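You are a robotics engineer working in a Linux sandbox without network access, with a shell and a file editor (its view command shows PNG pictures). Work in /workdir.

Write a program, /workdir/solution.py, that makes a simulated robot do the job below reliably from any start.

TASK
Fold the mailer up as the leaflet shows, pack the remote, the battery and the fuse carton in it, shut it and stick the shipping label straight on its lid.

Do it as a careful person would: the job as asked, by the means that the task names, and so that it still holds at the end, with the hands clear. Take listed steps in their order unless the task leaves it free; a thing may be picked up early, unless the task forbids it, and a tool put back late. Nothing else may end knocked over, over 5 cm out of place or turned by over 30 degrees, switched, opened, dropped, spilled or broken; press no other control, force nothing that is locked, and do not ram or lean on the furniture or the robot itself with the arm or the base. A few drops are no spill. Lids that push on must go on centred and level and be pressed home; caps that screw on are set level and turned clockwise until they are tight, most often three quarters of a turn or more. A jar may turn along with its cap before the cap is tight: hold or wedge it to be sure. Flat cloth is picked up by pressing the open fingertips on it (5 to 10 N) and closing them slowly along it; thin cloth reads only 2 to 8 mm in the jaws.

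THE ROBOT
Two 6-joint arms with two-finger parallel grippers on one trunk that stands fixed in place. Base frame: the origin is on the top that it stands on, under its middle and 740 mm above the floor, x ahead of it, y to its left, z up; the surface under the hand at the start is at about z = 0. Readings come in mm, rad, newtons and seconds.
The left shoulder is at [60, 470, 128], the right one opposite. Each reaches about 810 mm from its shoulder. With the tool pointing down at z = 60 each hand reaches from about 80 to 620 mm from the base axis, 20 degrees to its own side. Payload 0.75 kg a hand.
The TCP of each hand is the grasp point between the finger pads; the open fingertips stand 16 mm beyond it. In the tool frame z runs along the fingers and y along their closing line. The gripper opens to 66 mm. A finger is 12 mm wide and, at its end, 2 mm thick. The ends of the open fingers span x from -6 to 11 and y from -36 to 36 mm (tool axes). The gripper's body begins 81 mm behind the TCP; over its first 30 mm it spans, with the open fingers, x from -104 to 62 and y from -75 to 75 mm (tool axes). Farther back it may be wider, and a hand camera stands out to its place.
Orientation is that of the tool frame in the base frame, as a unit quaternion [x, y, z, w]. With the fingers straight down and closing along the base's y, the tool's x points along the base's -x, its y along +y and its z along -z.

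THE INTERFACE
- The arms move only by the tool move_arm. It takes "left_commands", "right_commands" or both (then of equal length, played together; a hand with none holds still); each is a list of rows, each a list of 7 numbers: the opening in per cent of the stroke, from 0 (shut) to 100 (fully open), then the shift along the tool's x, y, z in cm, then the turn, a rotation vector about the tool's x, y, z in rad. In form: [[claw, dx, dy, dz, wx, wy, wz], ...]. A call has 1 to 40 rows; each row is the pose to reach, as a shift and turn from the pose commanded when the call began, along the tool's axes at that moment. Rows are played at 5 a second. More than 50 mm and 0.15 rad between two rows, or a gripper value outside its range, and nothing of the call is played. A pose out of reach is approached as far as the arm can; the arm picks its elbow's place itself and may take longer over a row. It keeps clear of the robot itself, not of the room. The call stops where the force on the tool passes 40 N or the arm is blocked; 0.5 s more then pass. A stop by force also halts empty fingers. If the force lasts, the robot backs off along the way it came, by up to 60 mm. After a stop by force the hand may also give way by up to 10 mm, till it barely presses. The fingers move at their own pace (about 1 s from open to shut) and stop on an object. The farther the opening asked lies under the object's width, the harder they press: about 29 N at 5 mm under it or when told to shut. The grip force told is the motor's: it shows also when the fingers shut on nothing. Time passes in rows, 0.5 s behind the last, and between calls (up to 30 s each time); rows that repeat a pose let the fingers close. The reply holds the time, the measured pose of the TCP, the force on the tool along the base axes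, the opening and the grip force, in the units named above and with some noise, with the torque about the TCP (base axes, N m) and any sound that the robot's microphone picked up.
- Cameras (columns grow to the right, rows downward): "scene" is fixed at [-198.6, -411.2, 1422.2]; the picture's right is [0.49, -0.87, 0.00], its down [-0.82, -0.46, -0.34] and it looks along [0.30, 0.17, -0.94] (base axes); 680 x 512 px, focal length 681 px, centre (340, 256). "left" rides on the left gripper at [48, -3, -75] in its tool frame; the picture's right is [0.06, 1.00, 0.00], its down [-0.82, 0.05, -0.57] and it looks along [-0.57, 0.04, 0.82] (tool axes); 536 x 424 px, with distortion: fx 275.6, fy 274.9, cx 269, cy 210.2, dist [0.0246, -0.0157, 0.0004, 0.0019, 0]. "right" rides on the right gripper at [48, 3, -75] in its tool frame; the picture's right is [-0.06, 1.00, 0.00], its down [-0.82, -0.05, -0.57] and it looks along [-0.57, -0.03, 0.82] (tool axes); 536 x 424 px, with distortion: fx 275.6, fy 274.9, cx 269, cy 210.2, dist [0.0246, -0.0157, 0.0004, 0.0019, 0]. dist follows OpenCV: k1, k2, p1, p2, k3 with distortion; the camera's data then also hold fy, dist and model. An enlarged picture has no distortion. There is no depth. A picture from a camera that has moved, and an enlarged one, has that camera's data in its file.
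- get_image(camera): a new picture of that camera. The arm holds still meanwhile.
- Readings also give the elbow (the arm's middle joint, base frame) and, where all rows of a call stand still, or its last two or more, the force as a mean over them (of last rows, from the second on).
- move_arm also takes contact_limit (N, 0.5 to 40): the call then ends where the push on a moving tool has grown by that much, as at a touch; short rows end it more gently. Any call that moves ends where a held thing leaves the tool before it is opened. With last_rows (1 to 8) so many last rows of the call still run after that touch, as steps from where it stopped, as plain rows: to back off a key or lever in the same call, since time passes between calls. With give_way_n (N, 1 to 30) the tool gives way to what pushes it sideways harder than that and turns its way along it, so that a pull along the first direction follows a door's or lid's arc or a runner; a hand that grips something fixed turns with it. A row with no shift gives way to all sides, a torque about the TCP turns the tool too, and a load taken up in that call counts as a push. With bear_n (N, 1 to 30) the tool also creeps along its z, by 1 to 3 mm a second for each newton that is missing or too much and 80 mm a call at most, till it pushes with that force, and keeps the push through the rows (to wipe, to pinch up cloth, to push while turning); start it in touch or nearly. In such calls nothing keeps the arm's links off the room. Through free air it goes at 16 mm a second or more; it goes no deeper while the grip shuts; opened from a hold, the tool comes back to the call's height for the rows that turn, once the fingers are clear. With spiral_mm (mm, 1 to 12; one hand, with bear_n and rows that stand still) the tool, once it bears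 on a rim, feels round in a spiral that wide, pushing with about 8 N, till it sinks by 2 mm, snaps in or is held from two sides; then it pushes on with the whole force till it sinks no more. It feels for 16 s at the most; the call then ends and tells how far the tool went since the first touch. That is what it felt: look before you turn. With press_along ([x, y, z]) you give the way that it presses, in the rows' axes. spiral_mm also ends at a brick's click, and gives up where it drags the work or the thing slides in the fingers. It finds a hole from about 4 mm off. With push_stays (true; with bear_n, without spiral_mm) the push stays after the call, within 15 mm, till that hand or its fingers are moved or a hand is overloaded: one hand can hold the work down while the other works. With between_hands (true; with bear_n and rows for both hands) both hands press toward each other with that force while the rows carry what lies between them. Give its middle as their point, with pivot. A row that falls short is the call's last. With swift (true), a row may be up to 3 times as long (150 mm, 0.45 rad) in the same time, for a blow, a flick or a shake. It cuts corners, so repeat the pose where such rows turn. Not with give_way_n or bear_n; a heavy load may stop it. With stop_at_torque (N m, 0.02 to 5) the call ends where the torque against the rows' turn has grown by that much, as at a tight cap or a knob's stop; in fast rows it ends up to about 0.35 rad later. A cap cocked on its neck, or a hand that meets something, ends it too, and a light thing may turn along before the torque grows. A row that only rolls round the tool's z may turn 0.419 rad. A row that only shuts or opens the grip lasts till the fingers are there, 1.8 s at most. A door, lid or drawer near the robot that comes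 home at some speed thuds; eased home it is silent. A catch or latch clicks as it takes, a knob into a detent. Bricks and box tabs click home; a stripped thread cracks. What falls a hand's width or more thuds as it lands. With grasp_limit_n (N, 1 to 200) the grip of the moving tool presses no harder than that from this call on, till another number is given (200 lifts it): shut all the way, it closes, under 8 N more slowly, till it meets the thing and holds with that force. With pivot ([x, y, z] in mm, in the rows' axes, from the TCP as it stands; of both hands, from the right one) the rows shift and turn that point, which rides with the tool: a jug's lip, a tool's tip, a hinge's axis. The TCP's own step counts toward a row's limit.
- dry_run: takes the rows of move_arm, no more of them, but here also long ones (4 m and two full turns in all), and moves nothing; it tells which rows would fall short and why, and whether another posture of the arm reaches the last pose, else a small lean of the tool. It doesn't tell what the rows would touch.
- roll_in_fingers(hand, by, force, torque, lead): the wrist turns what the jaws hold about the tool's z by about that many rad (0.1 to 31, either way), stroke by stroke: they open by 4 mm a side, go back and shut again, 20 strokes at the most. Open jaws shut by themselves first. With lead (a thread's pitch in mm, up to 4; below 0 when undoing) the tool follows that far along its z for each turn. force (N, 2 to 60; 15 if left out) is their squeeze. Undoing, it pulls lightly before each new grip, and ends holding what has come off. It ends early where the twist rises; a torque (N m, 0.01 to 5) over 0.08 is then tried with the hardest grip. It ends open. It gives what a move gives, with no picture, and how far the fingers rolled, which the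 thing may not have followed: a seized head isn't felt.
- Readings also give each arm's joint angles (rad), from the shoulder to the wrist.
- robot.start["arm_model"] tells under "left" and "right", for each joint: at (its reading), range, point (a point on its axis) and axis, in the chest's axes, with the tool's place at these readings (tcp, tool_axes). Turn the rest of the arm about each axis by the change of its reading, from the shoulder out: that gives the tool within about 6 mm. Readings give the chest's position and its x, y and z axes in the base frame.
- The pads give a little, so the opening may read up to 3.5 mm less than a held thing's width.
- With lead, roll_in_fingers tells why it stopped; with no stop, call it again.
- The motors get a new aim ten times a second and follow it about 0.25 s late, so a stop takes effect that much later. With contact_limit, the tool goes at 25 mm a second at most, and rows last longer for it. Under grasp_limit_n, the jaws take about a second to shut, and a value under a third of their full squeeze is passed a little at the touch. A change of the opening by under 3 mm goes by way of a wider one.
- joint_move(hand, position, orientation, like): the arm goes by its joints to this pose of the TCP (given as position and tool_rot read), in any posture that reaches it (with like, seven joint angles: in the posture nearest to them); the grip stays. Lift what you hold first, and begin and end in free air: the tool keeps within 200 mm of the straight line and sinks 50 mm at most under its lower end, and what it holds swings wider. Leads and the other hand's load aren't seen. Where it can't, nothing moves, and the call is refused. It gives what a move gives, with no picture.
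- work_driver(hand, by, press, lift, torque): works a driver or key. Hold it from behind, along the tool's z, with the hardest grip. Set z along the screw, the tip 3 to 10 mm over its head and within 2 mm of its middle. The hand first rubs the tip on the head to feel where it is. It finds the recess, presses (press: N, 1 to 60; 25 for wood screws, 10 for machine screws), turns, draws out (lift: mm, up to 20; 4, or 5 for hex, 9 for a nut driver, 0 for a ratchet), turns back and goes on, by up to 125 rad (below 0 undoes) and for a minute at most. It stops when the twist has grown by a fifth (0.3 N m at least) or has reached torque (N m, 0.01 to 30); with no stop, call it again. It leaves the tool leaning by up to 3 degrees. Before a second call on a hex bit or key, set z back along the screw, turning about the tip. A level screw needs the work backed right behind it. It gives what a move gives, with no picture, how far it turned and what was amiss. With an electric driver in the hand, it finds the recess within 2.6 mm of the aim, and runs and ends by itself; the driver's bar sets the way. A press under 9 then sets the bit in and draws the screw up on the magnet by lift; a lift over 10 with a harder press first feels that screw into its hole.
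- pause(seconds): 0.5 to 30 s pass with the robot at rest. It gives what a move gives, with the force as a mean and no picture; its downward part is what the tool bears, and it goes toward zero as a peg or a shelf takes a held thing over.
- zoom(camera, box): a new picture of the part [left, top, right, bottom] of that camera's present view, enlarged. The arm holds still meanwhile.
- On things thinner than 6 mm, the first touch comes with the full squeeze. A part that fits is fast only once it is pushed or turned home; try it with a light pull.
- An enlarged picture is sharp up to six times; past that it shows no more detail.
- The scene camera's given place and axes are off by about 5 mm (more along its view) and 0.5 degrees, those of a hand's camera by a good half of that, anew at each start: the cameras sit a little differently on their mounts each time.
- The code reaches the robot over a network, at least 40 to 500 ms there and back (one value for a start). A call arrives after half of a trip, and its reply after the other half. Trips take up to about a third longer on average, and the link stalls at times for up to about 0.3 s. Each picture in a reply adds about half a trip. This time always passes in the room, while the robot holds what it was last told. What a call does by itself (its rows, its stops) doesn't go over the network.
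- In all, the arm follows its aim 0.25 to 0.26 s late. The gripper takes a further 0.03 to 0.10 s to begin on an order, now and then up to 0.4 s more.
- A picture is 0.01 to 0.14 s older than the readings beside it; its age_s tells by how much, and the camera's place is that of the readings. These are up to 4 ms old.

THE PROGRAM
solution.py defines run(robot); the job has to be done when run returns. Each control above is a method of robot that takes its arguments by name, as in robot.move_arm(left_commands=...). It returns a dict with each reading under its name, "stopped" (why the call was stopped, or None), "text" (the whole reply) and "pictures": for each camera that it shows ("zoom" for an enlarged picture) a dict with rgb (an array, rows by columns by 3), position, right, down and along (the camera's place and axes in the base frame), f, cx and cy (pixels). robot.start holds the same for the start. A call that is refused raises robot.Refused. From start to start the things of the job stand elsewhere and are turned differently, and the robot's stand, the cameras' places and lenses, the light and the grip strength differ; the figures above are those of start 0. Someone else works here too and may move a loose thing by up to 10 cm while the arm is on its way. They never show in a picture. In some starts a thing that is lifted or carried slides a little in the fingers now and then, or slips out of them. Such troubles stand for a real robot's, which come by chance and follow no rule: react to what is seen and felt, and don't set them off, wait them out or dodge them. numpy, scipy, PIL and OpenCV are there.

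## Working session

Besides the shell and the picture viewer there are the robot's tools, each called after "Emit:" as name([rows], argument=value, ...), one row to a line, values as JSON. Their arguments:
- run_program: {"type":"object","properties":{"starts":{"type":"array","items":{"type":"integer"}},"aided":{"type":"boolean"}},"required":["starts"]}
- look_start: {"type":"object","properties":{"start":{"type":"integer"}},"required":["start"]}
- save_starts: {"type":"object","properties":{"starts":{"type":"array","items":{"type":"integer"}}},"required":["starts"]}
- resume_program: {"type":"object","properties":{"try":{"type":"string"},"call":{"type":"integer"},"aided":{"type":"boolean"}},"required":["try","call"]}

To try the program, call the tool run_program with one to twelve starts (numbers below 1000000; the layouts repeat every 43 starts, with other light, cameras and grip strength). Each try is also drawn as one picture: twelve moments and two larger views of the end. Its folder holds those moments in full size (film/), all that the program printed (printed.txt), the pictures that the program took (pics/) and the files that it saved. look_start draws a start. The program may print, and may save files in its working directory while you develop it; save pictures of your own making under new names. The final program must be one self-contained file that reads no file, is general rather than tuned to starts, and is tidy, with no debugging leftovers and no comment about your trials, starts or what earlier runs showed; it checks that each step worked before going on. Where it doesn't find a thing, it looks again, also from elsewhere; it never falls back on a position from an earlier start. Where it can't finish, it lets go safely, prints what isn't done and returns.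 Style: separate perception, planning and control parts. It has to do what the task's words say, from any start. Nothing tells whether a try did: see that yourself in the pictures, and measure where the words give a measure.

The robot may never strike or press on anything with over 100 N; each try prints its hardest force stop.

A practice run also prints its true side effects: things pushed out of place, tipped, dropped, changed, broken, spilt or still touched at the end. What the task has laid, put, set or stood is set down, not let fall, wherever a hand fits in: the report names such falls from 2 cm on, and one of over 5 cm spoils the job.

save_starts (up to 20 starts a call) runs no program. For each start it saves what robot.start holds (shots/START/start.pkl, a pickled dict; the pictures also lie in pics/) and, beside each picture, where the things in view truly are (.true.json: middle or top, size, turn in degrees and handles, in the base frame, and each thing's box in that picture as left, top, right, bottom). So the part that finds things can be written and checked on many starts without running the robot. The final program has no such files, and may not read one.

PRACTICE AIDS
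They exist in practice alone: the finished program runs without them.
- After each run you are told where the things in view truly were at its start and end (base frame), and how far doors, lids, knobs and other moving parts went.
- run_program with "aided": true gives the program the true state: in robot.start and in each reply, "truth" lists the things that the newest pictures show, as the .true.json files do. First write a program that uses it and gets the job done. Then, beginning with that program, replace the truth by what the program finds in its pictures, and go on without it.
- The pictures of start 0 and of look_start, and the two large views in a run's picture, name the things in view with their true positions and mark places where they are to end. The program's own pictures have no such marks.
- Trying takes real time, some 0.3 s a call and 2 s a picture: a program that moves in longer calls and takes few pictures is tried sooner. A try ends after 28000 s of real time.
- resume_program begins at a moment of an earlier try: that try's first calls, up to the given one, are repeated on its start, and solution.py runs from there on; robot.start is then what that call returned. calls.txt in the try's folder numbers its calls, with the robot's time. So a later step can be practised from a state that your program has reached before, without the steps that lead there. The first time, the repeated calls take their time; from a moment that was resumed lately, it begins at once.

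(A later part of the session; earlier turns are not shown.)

```bash
cd /workdir && cat src/20_perception.py src/40_control.py
```

```text
# ======================================================================
# Perception
# ======================================================================
class View:
    """A picture with its lens and the frame (right, down, along) that it was taken from."""

    def __init__(self, picture, frame=None):
        self.rgb = picture['rgb']
        self.focal = vec(picture['f'], picture.get('fy', picture['f']))
        self.centre = vec(picture['cx'], picture['cy']) - 0.5
        self.dist = picture.get('dist')
        U, _, V = np.linalg.svd(np.c_[picture['right'], picture['down'], picture['along']])
        self.frame = frame or Frame(picture['position'], U @ V)
        self.smooth = cv2.GaussianBlur(self.rgb.astype('f4'), (0, 0), 0.7)
        red, green, blue = np.moveaxis(self.smooth, -1, 0)
        self.redness = red - green
        self.hue = self.redness / (red + green + 10)
        self.warmth = (green - blue) / (green + blue + 10)

    def project(self, points, frame=None):
        X = (frame or self.frame).local(points)
        depth = np.maximum(X[..., 2], 1)
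        x, y = X[..., 0] / depth, X[..., 1] / depth
        if self.dist is not None:
            k1, k2, p1, p2, _ = self.dist
            r = np.minimum(x * x + y * y, 2)
            gain, near = 1 + k1 * r + k2 * r * r, r < 2
            x, y = (x * gain + near * (2 * p1 * x * y + p2 * (r + 2 * x * x)),
                    y * gain + near * (p1 * (r + 2 * y * y) + 2 * p2 * x * y))
        return np.stack([x, y], -1) * self.focal + self.centre

    def card(self):
        return (self.hue > 0.05) & (self.warmth > 0.08) & (self.warmth < 0.4)

    def table(self):
        return self.hue < -0.06

    def from_above(self, image, grid):
        """The image's values at a grid of places; zero where these are out of view."""
        at = self.project(grid).astype('f4')
        return cv2.remap(image.astype('f4'), at[..., 0], at[..., 1], cv2.INTER_LINEAR)


def sample(image, at):
    return map_coordinates(image, [at[..., 1], at[..., 0]], order=1, cval=np.nan)


def along_edges(outline, step, shortest=9):
    """Points spread along a closed outline, and the outline's direction at each."""
    points, directions = [], []
    for a, b in zip(outline, np.roll(outline, -1, 0)):
        length = np.linalg.norm(b - a)
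        if length >= shortest:
            count = max(1, int(length / step))
            points += [a + (b - a) * (i + 0.5) / count for i in range(count)]
            directions += [(b - a) / length] * count
    return np.array(points), np.array(directions)


def edge_normals(view, points, directions, outward, frame=None):
    """Where edge points show in the picture, and the edge's outward normal there."""
    at = view.project(points, frame)
    t = view.project(points + directions, frame) - at
    normal = np.c_[t[:, 1], -t[:, 0]] / np.maximum(np.linalg.norm(t, axis=1), 1e-9)[:, None]
    return at, normal * np.sign(((view.project(points + outward, frame) - at) * normal).sum(1))[:, None]


def peaks(strength, offsets):
    """Each row's highest value and its place, found between the samples."""
    i = np.clip(strength.argmax(1), 1, len(offsets) - 2)
    a, b, c = (strength[np.arange(len(i)), i + k] for k in (-1, 0, 1))
    fine = np.clip((c - a) / np.maximum(2 * (2 * b - a - c), 1e-6), -0.5, 0.5)
    return b, offsets[i] + fine * (offsets[1] - offsets[0])


def table_grid(step, z):
    x, y = np.meshgrid(np.arange(-250, 900, step), np.arange(-750, 750, step))
    return np.stack([x, y, np.full(x.shape, z)], -1).astype(float)


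def search_blank(view):
    """The flat mailer's rough frame, and the share of it that shows as card."""
    step, half = 8, 42
    grid = table_grid(step, CARD)
    score = view.from_above(view.card().astype('f4') - view.table(), grid)
    best = (-np.inf,)
    for yaw in np.arange(0, 360, 4) * DEG:
        shape = np.zeros((2 * half + 1, 2 * half + 1), 'f4')
        cv2.fillPoly(shape, [np.round((BLANK @ rot_z(yaw)[:2, :2].T / step + half) * 16).astype('i4')], 1, shift=4)
        pattern = 2 * shape - cv2.dilate(shape, np.ones((7, 7)))
        match = cv2.filter2D(score, -1, pattern / np.abs(pattern).sum(), borderType=cv2.BORDER_CONSTANT)
        row, column = np.unravel_index(match.argmax(), match.shape)
        best = max(best, (match.max(), *grid[row, column, :2], yaw))
    return on_table(*best[1:]), best[0]


def blank_edges(view, mailer, reach, frame=None):
    """Points of the flat mailer's outline, where its edge shows near each, and the edge's normal."""
    flat, ahead = along_edges(BLANK, 5)
    points = mailer(np.c_[flat, np.zeros(len(flat))])
    directions = np.c_[ahead, np.zeros(len(flat))] @ mailer.R.T
    outward = np.cross(directions, UP)
    points[:, 2] = CARD * ((((frame or view.frame).p - points) * outward).sum(1) < 0)
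    at, normal = edge_normals(view, points, directions, outward, frame)
    offsets = np.arange(-reach - 3, reach + 3.1, 0.5)
    line = at[:, None] + offsets[None, :, None] * normal[:, None]
    redness, hue = sample(view.redness, line), sample(view.hue, line)
    drop = np.where((hue[:, :-12] > 0.04) & (hue[:, 12:] < -0.04), redness[:, 5:-7] - redness[:, 7:-5], 0)
    strength, offset = peaks(np.nan_to_num(drop), offsets[6:-6])
    found = strength > 2
    return points[found], (at + offset[:, None] * normal)[found], normal[found]


def fit_blank(view, mailer, reaches):
    """Moves the flat mailer's frame till its outline lies on the picture's edges."""
    for reach in reaches:
        points, seen, normal = blank_edges(view, mailer, reach)
        flat = mailer.local(points)

        def misfit(x):
            return ((view.project(on_table(x[0], x[1], x[2] / 200)(flat)) - seen) * normal).sum(1)

        if len(points) < 20:
            return None
        x = least_squares(misfit, vec(*mailer.p[:2], mailer.yaw * 200), loss='cauchy', f_scale=reach / 5).x
        mailer = on_table(x[0], x[1], x[2] / 200)
    return mailer


def locate_camera(view, mailer, reaches=(40, 25, 15, 8, 4, 3)):
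    """The camera's true frame, from the flat mailer's outline, and the weights of that frame's errors."""
    frame = view.frame
    for reach in reaches:
        points, seen, normal = blank_edges(view, mailer, reach, frame)
        if len(points) < 60:
            return None

        def moved(x):
            return Frame(frame.p + x[:3], rot(x[3:] / 300) @ frame.R)

        def misfit(x):
            return np.r_[((view.project(points, moved(x)) - seen) * normal).sum(1), x * 0.02]

        fit = least_squares(misfit, np.zeros(6), loss='cauchy', f_scale=max(reach / 6, 0.6), max_nfev=12)
        frame = moved(fit.x)
    if np.median(np.abs(fit.fun)) > 0.6:
        return None
    spread = np.linalg.inv(fit.jac.T @ fit.jac) + np.eye(6) * 0.3 ** 2
    return frame, np.linalg.cholesky(np.linalg.inv(spread)).T


def finger_outline(opening):
    """The edges of both fingers that the hand's camera sees against the ground, in the hand's frame."""
    points, directions, outward = [], [], []
    for s in (1, -1):
        for start, ahead, out, steps in (((-5, 0, 0), (1, 0, 0), (0, -1, 1), np.arange(2, 8.1, 0.5)),
                                         ((-5, 0, 0), (-0.36, 0.114, -1), (-1, -1, 0), np.arange(2, 25, 2)),
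                                         ((5, 1.5, 0), (0.27, 0.45, -1), (1, 0, 0), np.arange(2, 25, 2))):
            mirror = vec(1, s, 1)
            points += [(vec(*start) + (0, opening / 2, 0) + vec(*ahead) * k) * mirror for k in steps]
            directions += [vec(*ahead) * mirror] * len(steps)
            outward += [vec(*out) * mirror] * len(steps)
    return np.array(points), np.array(directions), np.array(outward)


def fit_mount(views, mount, opening):
    """The camera's frame in its hand's frame, from where the dark fingers show."""
    brightest = np.log(np.max([view.smooth[..., :2].sum(-1) for view in views], 0) + 30)
    points, directions, outward = finger_outline(opening)
    for reach in (28, 14, 6, 3):
        at, normal = edge_normals(views[0], points, directions, outward, mount)
        offsets = np.arange(-reach - 1, reach + 1.1, 0.5)
        level = sample(brightest if reach > 6 else np.exp(brightest), at[:, None] + offsets[None, :, None] * normal[:, None])
        _, offset = peaks(np.nan_to_num(level[:, 4:] - level[:, :-4]), offsets[2:-2])

        def misfit(x):
            return ((views[0].project(points, mount.shifted(x)) - at) * normal).sum(1) - offset

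        mount = mount.shifted(least_squares(misfit, np.zeros(3), loss='soft_l1', f_scale=reach / 6).x)
    return mount


class ArmModel:
    """Where a hand truly is for the angles that its motors read."""
    SPREAD = vec(15, 15, 15, 50, 40, 50, 6, 6, 6, 5, 5, 3, 5, 5, 5, 5)

    def __init__(self, hand, errors=np.zeros(16)):
        self.hand, self.errors = hand, errors
        tilt = rot(vec(*errors[9:11], 0) / 1000)
        self.stand = Frame(errors[6:9] + SHOULDER[hand] - tilt @ SHOULDER[hand], tilt)
        self.camera_turn = Frame(R=rot(errors[13:16] / 1000))

    def offsets(self, q):
        out = UPPER_ARM * np.sin(q[1] + CRANK) + FOREARM * np.sin(q[1] + q[2])
        sag = vec(0, self.errors[11] * (out - 400) / 100, 0, 0, self.errors[12] * np.sin(q[1] + q[2] + q[4]), 0)
        return (self.errors[:6] + sag) / 1000

    def frame(self, q):
        return self.stand @ forward(self.hand, q + self.offsets(q)) @ Frame(TIP)

    def angles(self, frame):
        q = inverse(self.hand, self.stand.inverse() @ frame @ Frame(-TIP))
        return q - self.offsets(q - self.offsets(q))


def fit_arms(sightings, mounts):
    """Both arms' errors, and the shift of the mailer, that explain where the cameras were found to be."""
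    def unpack(x):
        return {'left': ArmModel('left', x[:16]), 'right': ArmModel('right', x[16:32])}, on_table(x[32], x[33], x[34] / 1000)

    def misfit(x):
        models, shift = unpack(x)
        rows = [x / np.r_[ArmModel.SPREAD, ArmModel.SPREAD, 20, 20, 20]]
        for hand, q, found, weights in sightings:
            expected, found = models[hand].frame(q) @ models[hand].camera_turn @ mounts[hand], shift @ found
            rows.append(weights @ np.r_[expected.p - found.p, 300 * cv2.Rodrigues(expected.R @ found.R.T)[0].ravel()])
        return np.concatenate(rows)

    fit = least_squares(misfit, np.zeros(35), max_nfev=8, x_scale=100)
    fit = least_squares(misfit, fit.x, loss='soft_l1', f_scale=3, max_nfev=4)
    return (*unpack(fit.x), np.sqrt(np.mean(fit.fun ** 2)))


# ======================================================================
# Control
# ======================================================================
class Way:
    """A point on a hand's way: its frame, the opening in mm, and the force in N to push with."""

    def __init__(self, frame=None, opening=None, push=None):
        self.frame, self.opening, self.push = frame, opening, push

    def after(self, last):
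        return Way(self.frame or last.frame, last.opening if self.opening is None else self.opening,
                   np.zeros(3) if self.push is None else np.array(self.push, float))


class Arm:
    """Turns true hand frames into commands, allowing for the joints' errors, friction and give."""
    PLAY = vec(2.8, 16, 9.2, 3.3, 4, 3.3) / 1000
    STIFFNESS = vec(170, 270, 320, 65, 200, 50) * 1000

    def __init__(self, hand, reply):
        self.hand, self.model, self.mount = hand, ArmModel(hand), None
        self.read(reply)
        self.sent = self.tcp
        self.aim = Way(self.frame, min(self.width, STROKE), np.zeros(3))
        self.wanted, self.lean, self.bias = self.q, np.zeros(6), np.zeros(6)

    def read(self, reply):
        self.tcp = Frame(reply[self.hand + '_position'], Rotation.from_quat(reply[self.hand + '_tool_rot']).as_matrix())
        self.q = inverse(self.hand, self.tcp)
        self.width, self.force = reply[self.hand + '_width'], vec(*reply[self.hand + '_force'])

    @property
    def frame(self):
        return self.model.frame(self.q)

    def command(self, way):
        q = self.model.angles(way.frame)
        give = np.zeros(6)
        if way.push.any():
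            here = forward(self.hand, q)(TIP)
            levers = np.array([forward(self.hand, q + d)(TIP) - here for d in np.eye(6) * 1e-4]) / 1e-4
            give = levers @ way.push / self.STIFFNESS
        pressing_in_place = way.push.any() and np.allclose(q, self.wanted, atol=1e-6)
        self.lean = np.clip(self.lean + (q - self.wanted) / 0.0015, -1, 1) * (not pressing_in_place)
        self.wanted = q
        out = np.linalg.norm((way.frame((0, 0, -150)) - SHOULDER[self.hand])[:2])
        sag = vec(0, (400 - out) * 3e-5, 0, 0, 0, 0)
        return forward(self.hand, q + self.lean * self.PLAY + give + sag - self.bias)

    def route(self, ways):
        """The ways in full, with one put in wherever the wrist has to roll the long way round."""
        route = [self.aim]
        for way in ways:
            last, way = route[-1], way.after(route[-1])
            a, b = self.model.angles(last.frame), self.model.angles(way.frame)
            if abs(a[3] + a[5] - b[3] - b[5]) > 2.4:
                route.append(Way(Frame((last.frame.p + way.frame.p) / 2, self.model.frame((a + b) / 2).R), way.opening, way.push))
            route.append(way)
        return route[1:]

    def rest(self):
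        """The command that leaves the joints where they are, with no pull against their friction."""
        self.lean = np.zeros(6)
        return self.command(self.aim)

    def rows(self, commands):
        origin, self.sent = self.sent.inverse(), commands[-1][0]
        steps = [(origin @ frame, np.clip(opening / STROKE, 0, 1) * 100) for frame, opening in commands]
        return [[float(x) for x in (claw, *step.p / 10, *rot_vector(step.R))] for step, claw in steps]


def rows_between(pairs, shift, turn):
    gaps = [a.inverse() @ b for a, b in pairs]
    size = max(max(np.linalg.norm(g.p) / shift, np.linalg.norm(rot_vector(g.R)) / turn) for g in gaps)
    return max(1, int(np.ceil(size - 0.02)))


class Rig:
    """Both arms and the cameras."""

    def __init__(self, robot):
        self.robot, self.reply, self.heard = robot, robot.start, []
        self.arms = {hand: Arm(hand, robot.start) for hand in HANDS}

    def __getitem__(self, hand):
        return self.arms[hand]

    def take(self, reply):
        self.reply = reply
        for arm in self.arms.values():
            arm.read(reply)

    def move(self, ways, speed=160, turn=0.55, learn=0.0):
        """Takes the hands through their ways together, at mm and rad a second. False if a force stopped them."""
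        ways = {hand: self[hand].route(w if isinstance(w, list) else [w]) for hand, w in ways.items()}
        commands = {hand: [(self[hand].sent, self[hand].aim.opening)] for hand in HANDS}
        legs = max(map(len, ways.values()), default=1)
        for i in range(legs):
            last = {hand: self[hand].aim for hand in HANDS}
            goal = {hand: ways[hand][i] if i < len(ways.get(hand, ())) else last[hand] for hand in HANDS}
            ends = [(last[hand].frame, goal[hand].frame) for hand in HANDS]
            count = rows_between(ends, speed / 5, turn / 5)
            eased = [count - 0.45, count - 0.13] if i == legs - 1 and rows_between(ends, 9, 0.04) > count else []
            for k in vec(*range(1, count), *eased, count) / count:
                pairs = []
                for hand, arm in self.arms.items():
                    a, b = last[hand], goal[hand]
                    arm.aim = Way(a.frame.toward(b.frame, k), b.opening, a.push + (b.push - a.push) * k)
                    pairs.append((commands[hand][-1][0], arm.command(arm.aim) if hand in ways else arm.rest()))
                parts = rows_between(pairs, 48, 0.145)
                for hand, (a, b) in zip(HANDS, pairs):
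                    commands[hand] += [(a.toward(b, (j + 1) / parts), goal[hand].opening) for j in range(parts)]
        first = 1
        while first < len(commands['left']):
            self.take(self.robot.move_arm(**{hand + '_commands': self[hand].rows(commands[hand][first:first + 40])
                                             for hand in HANDS}))
            if not self.reply['stopped']:
                first += 40
                continue
            for arm in self.arms.values():
                arm.sent = arm.tcp
            if 'left the tool' not in self.reply['text']:
                for arm in self.arms.values():
                    arm.wanted, arm.aim = arm.q, Way(arm.frame, arm.aim.opening, np.zeros(3))
                return False
            row = re.search(r'stopped in row (\d+)', self.reply['text'])
            first += max(1, int(row[1]) - 1) if row else 40
        for hand in ways:
            if not self[hand].aim.push.any():
                self[hand].bias += learn * (self[hand].q - self[hand].wanted)
        return True

    def look(self, hand):
        """A view from a hand's camera, with the frame that it truly has."""
        arm = self[hand]
        view = View(self.robot.get_image(camera=hand)['pictures'][hand])
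        view.q = inverse(hand, view.frame @ arm.told_mount.inverse() @ Frame(-TIP))
        view.frame = arm.model.frame(view.q) @ arm.model.camera_turn @ arm.mount
        return view

    def zoom(self, points):
        """An enlarged scene view that holds these points."""
        at = self.scene.project(points)
        height, width = self.scene.rgb.shape[:2]
        low, high = np.maximum(at.min(0), 0), np.minimum(at.max(0), (width, height))
        return View(self.robot.zoom(camera='scene', box=[int(x) for x in (*low, *high)])['pictures']['zoom'], self.scene.frame)
```

```bash
cd /workdir && cat exp/dev.py exp/b0.py exp/b1.py
```

```text
import pickle, os, time, json
np.set_printoptions(precision=1,suppress=True,linewidth=200)
def axes(z,y=None,x=None):
    z=unit(z)
    if y is not None:
        x=unit(np.cross(y,z)); return np.c_[x,np.cross(z,x),z]
    y=unit(np.cross(z,x)); return np.c_[np.cross(y,z),y,z]
class Spy:
    def __init__(s,robot): s._r=robot; s.start=robot.start; s.Refused=robot.Refused; s.truth=robot.start.get('truth',[]); s.log=[]; s.n=0; s.rig=None
    def __getattr__(s,n):
        def f(**k):
            r=getattr(s._r,n)(**k); s.n+=1; s.truth=r.get('truth',s.truth)
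            if n in('move_arm','pause'):
                extra=[l for l in r['text'].split('\n') if not l.startswith(('left_','right_','chest','time_s','left joints','right joints','stops so far'))]
                if extra: print('   >>',s.n,extra)
                if s.rig: s.log.append((s.n,{a:b for a,b in r.items() if a not in('pictures','text')},{h:(inverse(h,s.rig[h].sent),s.rig[h].wanted.copy(),s.rig[h].lean.copy(),s.rig[h].bias.copy(),s.rig[h].aim.push,h+'_commands' in k) for h in HANDS}))
            return r
        return f
def tr(rig):
    o=''
    for t in sorted(rig.robot.truth,key=lambda t:t['name']):
        if t['name']=='mailer': o=f"M{[int(x) for x in t['centre']]} {t['yaw']:.0f} t{t['tilt']}"+o
        if 'now' in t and abs(t['now'])>.9: o+=' '+''.join(w[0] for w in t['name'].split()[1:])+f"={t['now']:.0f}"
    return o
def show(rig,M,tag,*hands):
    o=f'#{rig.robot.n} {tag}:'
    for h in hands:
        a=rig[h]; o+=f' {h[0]}{M.local(a.frame.p)} e{M.R.T@(a.frame.p-a.aim.frame.p)} F{(M.R.T@a.force).round().astype(int)} w{a.width:.0f}'
    print(o.replace('  ',' '),'|',tr(rig))
def snap(rig,M,c=(0,60,40),r=230):
    return rig.zoom(M(vec(*c)+np.array([[r,0,0],[-r,0,0],[0,r,0],[0,-r,0],[0,0,r/2]])))
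def save(rig,name,**k):
    os.makedirs('/workdir/state',exist_ok=True)
    d=dict(rig.__dict__); d.pop('robot'); d['reply']={a:b for a,b in d['reply'].items() if a!='pictures'}
    pickle.dump((d,rig.robot.n,k),open(f'/workdir/state/{name}.pkl','wb')); print('SAVED',name,'at call',rig.robot.n)
def load(robot,name):
    d,n,k=pickle.load(open(f'/workdir/state/{name}.pkl','rb')); robot.n=n
    rig=Rig.__new__(Rig); rig.__dict__.update(d); rig.robot=robot; robot.rig=rig; return rig,k
def run(robot):
    import sys,types
    mod=types.ModuleType('sol'); sys.modules['sol']=mod
    for n,c in list(globals().items()):
        if isinstance(c,type) and c.__module__==Spy.__module__ and c is not Spy: c.__module__='sol'; setattr(mod,n,c)
    spy=Spy(robot); t=time.time()
    try: main(spy)
    except AssertionError as e:
        import traceback; print('ASSERT',traceback.extract_tb(e.__traceback__)[-1].line[-60:])
    finally:
        pickle.dump(spy.log,open('log.pkl','wb')); print('real',round(time.time()-t),'s'); print('\n'*1990)
def fing(M,p,n,tilt,opening,flip=1):
    """lower (outer) finger's tip at p; hand leans toward n by tilt deg; closing line in the vertical plane of n"""
    n=unit(vec(*n[:2],0)); z=-n*np.sin(tilt*DEG)-UP*np.cos(tilt*DEG); lo=n*np.cos(tilt*DEG)-UP*np.sin(tilt*DEG)
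    return M@Frame(vec(*p)-lo*(opening/2+1),axes(z,y=lo*flip))
def start_no(): return int(os.getcwd().split('start')[-1].split('_')[0].split('/')[0])
def calib(robot):
    rig=Rig(robot); robot.rig=rig; rig.scene=View(robot.start['pictures']['scene'])
    for h in HANDS: rig[h].mount=rig[h].told_mount=(rig[h].tcp@Frame(TIP)).inverse()@View(robot.start['pictures'][h]).frame
    M=fit_blank(rig.scene,search_blank(rig.scene)[0],(8,4,3))
    views={h:[] for h in HANDS}
    for (u,v,z,lu,lv,a) in [(190,40,170,.0,0,0),(150,-30,100,.4,.5,.6),(130,40,90,.05,.1,.1),(160,130,120,.3,-.55,-.6),(190,20,100,.6,-.1,0)]:
        rig.move({h:Way(M@Frame((s*u,v,z),axes((-s*lu,lv,-1),x=(s*np.cos(a),-np.sin(a),0))),66) for h,s in(('left',-1),('right',1))},learn=.4)
        for h in HANDS: views[h].append(rig.look(h))
    S=[]
    for h in HANDS:
        rig[h].mount=fit_mount(views[h],rig[h].mount,66)
        for v in views[h]:
            l=locate_camera(v,M)
            if l: S.append((h,v.q,*l))
    mod,sh,e=fit_arms(S,{h:rig[h].mount for h in HANDS}); M=sh@M
    for h in HANDS: rig[h].model=mod[h]; rig[h].aim.frame=mod[h].frame(rig[h].wanted)
    print(len(S),e,M.p,M.yaw/DEG)
    both(rig,lambda s:H(M,s,(160,-60,70)),learn=.4)
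    save(rig,f'cal{start_no()}',M=M); return rig,M
SIDE={'left':-1,'right':1}; L,R='left','right'
def H(M,s,p,out=10,fwd=0,roll=0,o=66,f=1,push=None):
    """mirrored for side s. p: tip of finger f (1 outer,-1 inner,0 middle). hand leans outward by out, toward +v by fwd; roll about own axis (ccw from above for right hand)"""
    Rm=rot(vec(-fwd,s*out,0)*DEG)@rot_z(s*roll*DEG)@axes(-UP,x=(0,-1,0))
    p=vec(s*p[0],p[1],p[2])+Rm[:,1]*s*f*o/2
    return Way(M@Frame(p,Rm),o,None if push is None else M.R@vec(s*push[0],push[1],push[2]))
def both(rig,fn,hands=HANDS,**k): return rig.move({h:fn(SIDE[h]) for h in hands},**k)
def cs(a): return np.cos(a*DEG),np.sin(a*DEG)
def qs(rig): print('    q',(rig[L].q*JOINT_SIGNS[L]/DEG).round(),(rig[R].q/DEG).round())
def quick(robot):
    try: old,k=load(robot,f'cal{start_no()}')
    except FileNotFoundError: return calib(robot)
    robot.n=0; rig=Rig(robot); robot.rig=rig; rig.scene=old.scene
    for h in HANDS:
        for a in('model','mount','told_mount','bias'): setattr(rig[h],a,getattr(old[h],a))
        rig[h].aim.frame=rig[h].frame
    return rig,k['M']
def wait(rig,t):
    rig.move({})
    while t>0: rig.take(rig.robot.pause(seconds=min(t,30))); t-=30
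def hold(rig,M,h,u,v,out=25,fwd=0,f=22):
    s=SIDE[h]; P=lambda z,push=None:H(M,s,(s*u,v,z),out,fwd,o=0,push=push)
    rig.move({h:P(15)},learn=.4); rig.move({h:[P(2.5),P(2.5,(0,0,-f/2)),P(2.5,(0,0,-f))]},speed=50)
def arc(M,s,u0,v,a,r,off,t=10,o=66,f=1,push=0,z0=1.5,**k):
    c,n=cs(a); return H(M,s,(u0+r*c+off*n,v,z0+r*n-off*c),t,o=o,f=f,push=(-push*c,0,-push*n) if push else None,**k)
def unhold(rig,h,up=30):
    f=rig[h].aim.frame; rig.move({h:[Way(f),Way(f.shifted(UP*4)),Way(f.shifted(UP*up))]},speed=100)
def lift(rig,M,h,u0,v,r,top=55,F=11):
    s=SIDE[h]; o=OTHER[h]; down=rig[o].aim.push*UP; back=Way(None,None,down+M.R@(s*F*.4,0,0))
    rig.move({h:H(M,s,(u0+r+8,v,10))},learn=.4)
    rig.move({h:[H(M,s,(u0+r+6,v,0),push=(0,0,-5)),H(M,s,(u0+r,v,0),push=(0,0,-5)),H(M,s,(u0+r-1,v,0),push=(-F,0,-5))],o:[Way(None,None,down)]*2+[back]},speed=30); show(rig,M,'edge',h)
    rig.move({h:[arc(M,s,u0,v,a,r-1,1.3,push=F) for a in (1.5,5,*np.linspace(10,top,6))]},speed=45); show(rig,M,'lift',h)
    rig.move({h:arc(M,s,u0,v,top,r+12,1.3),o:Way(None,None,down)},speed=80)
def ang(rig,n):
    for t in rig.robot.truth:
        if t['name']=='mailer '+n: return t['now']
class Bench:
    """ways in the mailer's frame, given for the right hand and mirrored for the left"""
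    def __init__(b,rig,M): b.rig,b.M=rig,M; b.angles={}
    def way(b,h,p,lean=(0,0),cam=-90,o=0,n=None,push=None):
        s=SIDE[h]; m=vec(s,1,1); Rm=hand_axes((s*lean[0],lean[1]),90-s*(90-cam)); p=vec(*p)*m
        if n is not None: p=p-Rm[:,1]*np.sign(Rm[:2,1]@(vec(*n[:2])*m[:2]))*o/2
        return Way(b.M@Frame(p,Rm),o,None if push is None else b.M.R@(vec(*push)*m))
    def mv(b,h,w,**k):
        ok=b.rig.move({h:w},**k); assert ok
    def sh(b,t,*h): show(b.rig,b.M,t,*h)
    def hold(b,h,u,v,lean=(25,0),cam=-90,f=22,z=20):
        P=lambda z,push=None:b.way(h,(u,v,z),lean,cam,push=push)
        b.mv(h,[P(z),P(15)],learn=.4); b.mv(h,[P(2.5),P(2.5,(0,0,-f/2)),P(2.5,(0,0,-f))],speed=50)
    def swing(b,h,P0,n,a,r,off,lean,cam,o=66,push=0,side=(0,0)):
        c,s=cs(a); n=vec(*n,0); rad=n*c+UP*s
        return b.way(h,vec(*P0,1.5)+rad*r+off*(n*s-UP*c),n[:2]*lean+side,cam,o,n,-push*rad if push else None)
    def lift(b,h,P0,n,r,cam,top=55,F=11,lean=lambda a:10,gap=6,z=20,t=0,side=(0,0)):
        rig=b.rig; o=OTHER[h]; down=rig[o].aim.push*UP; n3=vec(*n,0)
        W=lambda r,z,push=None:b.way(h,vec(*P0,z)+n3*r,n3[:2]*10+side,cam,66,n,push)
        b.mv(h,[W(r+gap,z),W(r+gap,10)],learn=.4)
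        last=W(r-1,0,-F*n3-5*UP)
        rig.move({h:[W(r+gap,0,-5*UP),W(r,0,-5*UP),last],o:[Way(None,None,down)]*2+[Way(None,None,down-.4*last.push*(1,1,0))]},speed=30); b.sh('edge',h)
        b.mv(h,[b.swing(h,P0,n,a,r-1,1.3,lean(a),cam,push=F,side=side) for a in (1.5,5,*np.linspace(10,top,int(top/9)))],speed=45); b.sh('lift',h)
        if t: wait(rig,t)
        rig.move({h:b.swing(h,P0,n,top,r+gap,1.3,lean(top),cam,side=side),o:Way(None,None,down)},speed=80); b.sh('let',h)
DRY=False
def now(b,n,guess):
    if DRY: return guess
    a=ang(b.rig,n)
    if a is None: snap(b.rig,b.M); a=ang(b.rig,n)
    return guess if a is None else a
DRY=False
NAMES={'front':'front wall','back':'back wall','lid':'lid','tuck':'tuck flap'}
for s_,w_ in((1,'right'),(-1,'left')):
    for k_,n_ in(('outer','outer wall'),('rim','wall top'),('inner','inner wall'),('back ear','back ear'),('front ear','front ear'),('wing','lid wing')): NAMES[k_,s_]=w_+' '+n_
def truth_pose(rig):
    for t in rig.robot.truth:
        if t['name']=='mailer': return on_table(*t['centre'][:2],t['yaw']*DEG)
def track(b,guess={}):
    b.angles.update(guess)
    if DRY: return
    for k in range(2):
        T=truth_pose(b.rig)
        if T is not None: b.M=T@b.off
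        for n,w in NAMES.items():
            if ang(b.rig,w) is not None: b.angles[n]=ang(b.rig,w)
        if T is not None and all(ang(b.rig,NAMES[n]) is not None for n in guess): break
        if k==0: snap(b.rig,b.M)
def on(name,pt,angles,push=(0,0,0)):
    F=panel_frames(angles)[name]; return F(pt),F.R@vec(*push)
def hold(b,h,u,v,lean,cam,o=0,f=25,z=20):
    P=lambda z,push=None:b.way(h,(u,v,z),lean,cam,o,push=push)
    b.mv(h,[P(z),P(15)],learn=.4); b.mv(h,[P(2.5),P(2.5,(0,0,-f/2)),P(2.5,(0,0,-f))],speed=50)
def work(b,h,ways,share=.5,**k):
    o=OTHER[h]; down=b.rig[o].aim.push*UP
    ok=b.rig.move({h:ways,o:[Way(None,None,down-(0 if w.push is None else share*w.push*(1,1,0))) for w in ways]},**k); assert ok
def lift(b,h,name,hinge,pt,n,cam,top,N,T,side=(0,0),gap=6,t=0):
    n=unit(vec(*n,0)); e=vec(*pt,0); lean=n[:2]*10+side
    W=lambda p,push=None:b.way(h,p,lean,cam,66,n,push)
    b.mv(h,[W(e+n*gap+UP*20),W(e+n*gap+UP*10)],learn=.4)
    work(b,h,[W(e+n*gap,-5*UP),W(e,-5*UP),W(e-n,-N*n-5*UP)],.4,speed=30); b.sh('edge',h)
    r=np.linalg.norm(on(name,e,{hinge:60})[0]-e)
    work(b,h,[W(*on(name,e-n+UP*.2,{hinge:a},-N*n+UP*T*min(1,a/12))) for a in (100/r,350/r,*np.linspace(10,top,int(top/9)))],.4,speed=50); b.sh('lift',h)
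    if t: wait(b.rig,t)
    work(b,h,[W(on(name,e+n*14,{hinge:top})[0])],speed=80)
def slide(b,x,y,yaw,f=7):
    rig=b.rig; A=b.M; B=on_table(x,y,yaw*DEG)
    P=lambda h,z,push=None:b.way(h,(140,0,z),(10,0),-90,0,push=push)
    rig.move({h:[P(h,40),P(h,15)] for h in HANDS},learn=.4)
    rig.move({h:[P(h,2.5),P(h,2.5,(0,0,-f))] for h in HANDS},speed=50)
    W={}
    for h in HANDS:
        loc=A.inverse()@rig[h].aim.frame; d=unit((B@loc).p-(A@loc).p)
        W[h]=[Way(A.toward(B,k)@loc,0,d*f*.4-UP*f) for k in(.02,.5,1)]+[Way(B@loc,0,-UP*f)]
    rig.move(W,speed=60); b.M=B; b.sh('slid',L,R)
    rig.move({h:[P(h,2.5),P(h,40)] for h in HANDS}); track(b)
def front_wall(b,top):
    rig=b.rig
    rig.move({R:[b.way(R,(150,-80,90),(15,0),-45,66),b.way(R,(50,-136,50),(0,-10),0,66,(0,-1))],L:[b.way(L,(80,20,60),(20,22)),b.way(L,(0,20,50),(20,28))]})
    hold(b,L,-50,25,(20,28),-90,f=27)
    lift(b,R,'front','front',(50,-129.5),(0,-1),0,55,17,4.5)
    track(b,{'front':22}); assert b.angles['front']>10
    def A(a,T=0,o=66):
        p,f=on('front',(50,-115,0),{'front':a},(0,0,T)); return b.way(R,p,(0,-22),0,o,(0,-1),f)
    b.mv(R,[b.way(R,(50,-138,z),(0,-22),0,66,(0,-1)) for z in (55,6)]); b.angles['front']=0
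    work(b,R,[A(6)]+[A(x,min(5.5,x/10),np.interp(x,(60,100),(66,36))) for x in np.linspace(25,top,8)],speed=80); b.sh('over',R); wait(rig,3)
    work(b,R,[A(x,0,40) for x in np.linspace(top-20,75,4)])
    b.mv(R,b.way(R,(50,-80,100),(0,-22),0,40,(0,-1))); track(b,{'front':88}); b.sh('rest',R)
def keep(b,tag): save(b.rig,f'{tag}{start_no()}',b={k:v for k,v in b.__dict__.items() if k!='rig'})
def again(robot,tag):
    rig,k=load(robot,f'{tag}{start_no()}'); b=Bench(rig,None); b.__dict__.update(k['b']); return b
def fresh(robot):
    rig,M=quick(robot); b=Bench(rig,M); b.var=(start_no()-22)//43; b.off=on_table(288,51,-89*DEG).inverse()@M; return b
def back_wall(b,top):
    rig=b.rig; unhold(rig,L,20); n=(.34,.94); fw=b.angles['front']
    def G(a,o,r=48):
        F=Frame((0,59,1.5),rot_x(-a*DEG)); p=F(on('front',(45,-59-r,1.5),{'front':fw})[0]-F.p)
        return b.way(R,p,(8,fw-90+a),0,o,push=(0,0,min(a/6,2.3)))
    rig.move({R:[G(0,40,90),G(0,40)],L:b.way(L,(60,100,25),(30,5),-90)})
    hold(b,L,60,100,(30,5),-90,f=20)
    b.mv(R,G(0,0)); b.angles['front']=0; b.mv(R,[G(a,0) for a in (10,20,30,42)],speed=80); b.sh('up',R); wait(rig,2)
    b.mv(R,[G(30,0),Way(G(20,0).frame)]); b.sh('down',R); unhold(rig,L,40)
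    b.mv(L,b.way(L,(205,30,70),(20,0),0,66))
    b.mv(R,[Way(G(a,0).frame) for a in (10,0)],speed=60); hold(b,L,205,10,(20,0),0,66); b.mv(R,G(0,40)); b.mv(R,G(0,40,100))
    track(b,{'back':18,'front':85}); b.sh('let'); assert b.angles['back']>8
    def A(a,T=0):
        p,f=on(('wing',1),(100,215,0),{'back':a},(0,0,T)); return b.way(R,p,(22,18),-20,66,n,f)
    rig.move({R:[b.way(R,(110,200,100),(22,10),-20,66,n)]+[b.way(R,(110,245,z),(22,18),-20,66,n) for z in (80,15)]})
    b.angles['back']=0
    work(b,R,[A(8)]+[A(x,min(2,x/25)) for x in np.linspace(25,top,10)],speed=120); b.sh('over',R); snap(rig,b.M); wait(rig,3)
    work(b,R,[A(x) for x in np.linspace(top-15,75,4)])
    b.mv(R,b.way(R,(185,102,190),(22,18),-20,66,n)); track(b,{'back':85}); b.sh('rest',R); assert b.angles['back']>60; unhold(rig,L,100)
def ear(b,h,e,top):
    rig=b.rig; name=('back ear' if e>0 else 'front ear'); wall=name.split()[0]; s=SIDE[h]
    def A(a,T=0,r=None,z=24):
        p,f=on((name,1),(95+(r or np.interp(a,(0,60),(50,42))),e*(59+z),-4),{(name,1):a,wall:b.angles[wall]},(0,0,T)); return b.way(h,p,(46,4),-90,0,None,f)
    b.mv(h,[A(10,0,70,88),A(-24,0,70,88),A(-24,0,56,70),A(-24,0,54)],learn=.3); b.angles[name,s]=top
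    work(b,h,[A(x,2.3*(x>10)) for x in np.linspace(0,top,9)],speed=70); b.sh('ear',h); wait(rig,3)
    work(b,h,[A(x) for x in np.linspace(top-20,65,4)]+[A(50,0,65,40),A(40,0,75,88)],speed=100); track(b,{(name,s):80}); b.sh('rest')
def ears(b,h,top):
    rig=b.rig; o=OTHER[h]
    rig.move({h:[b.way(h,(225,-10,130),(25,4),-90,0),b.way(h,(170,0,100),(46,4),-90,0)],o:[b.way(o,(190,-20,100),(25,-5),90,0),b.way(o,(20,-8,100),(8,-5),90,0)]})
    hold(b,o,8,-6,(8,-5),90,z=60)
    for e in (1,-1): ear(b,h,e,top)
    unhold(rig,o,90); b.mv(o,b.way(o,(200,-20,110),(25,-5),90,0))

def side(b,h,N=9):
    rig=b.rig; o=OTHER[h]; s=SIDE[h]; O,T,I=('outer',1),('rim',1),('inner',1)
    rig.move({h:b.way(h,(250,0,100),(10,0),90,66,(1,0)),o:[b.way(o,(190,-20,100),(25,-5),90,0),b.way(o,(45,-8,100),(8,-5),90,0)]})
    hold(b,o,45,-5,(8,-5),90,z=60)
    lift(b,h,I,O,(244.5,0),(1,0),90,40,N,1.5,t=1); track(b,{('outer',s):15,('rim',s):0,('inner',s):0}); b.sh('let')
    E=on(('inner',s),(s*245,0,0),b.angles)[0]*(s,1,1); assert E[2]>15
    def A(a,c,T_=0,o=66,lean=22,f=1,r=228,v=0):
        p,n=on(I,(r,v,0),{O:a,T:c/2,I:c/2},(0,0,T_)); return b.way(h,p,(lean,-8),90,o,(f,0),n)
    b.mv(h,[b.way(h,(E[0]+8,0,z),(20,0),90,66,(1,0)) for z in (105,max(E[2]-18,5))]); b.angles['outer',s]=0
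    work(b,h,[A(x,5,1.4*(x>25)) for x in np.linspace((E[2]-18)/2.4,90,7)],speed=100); b.sh('up',h); rig.look(h)
    work(b,h,[A(90,x,3,40,22) for x in (20,45,70,95,110)],speed=80); b.sh('over',h); wait(rig,2); snap(rig,b.M)
    work(b,h,[A(90,x,0,40,22) for x in (90,60)]+[A(80,50,0,40),A(60,45,0,50),A(45,40,0,66)]); track(b,{('outer',s):50,('rim',s):30,('inner',s):30}); b.sh('rest',h); snap(rig,b.M)
```

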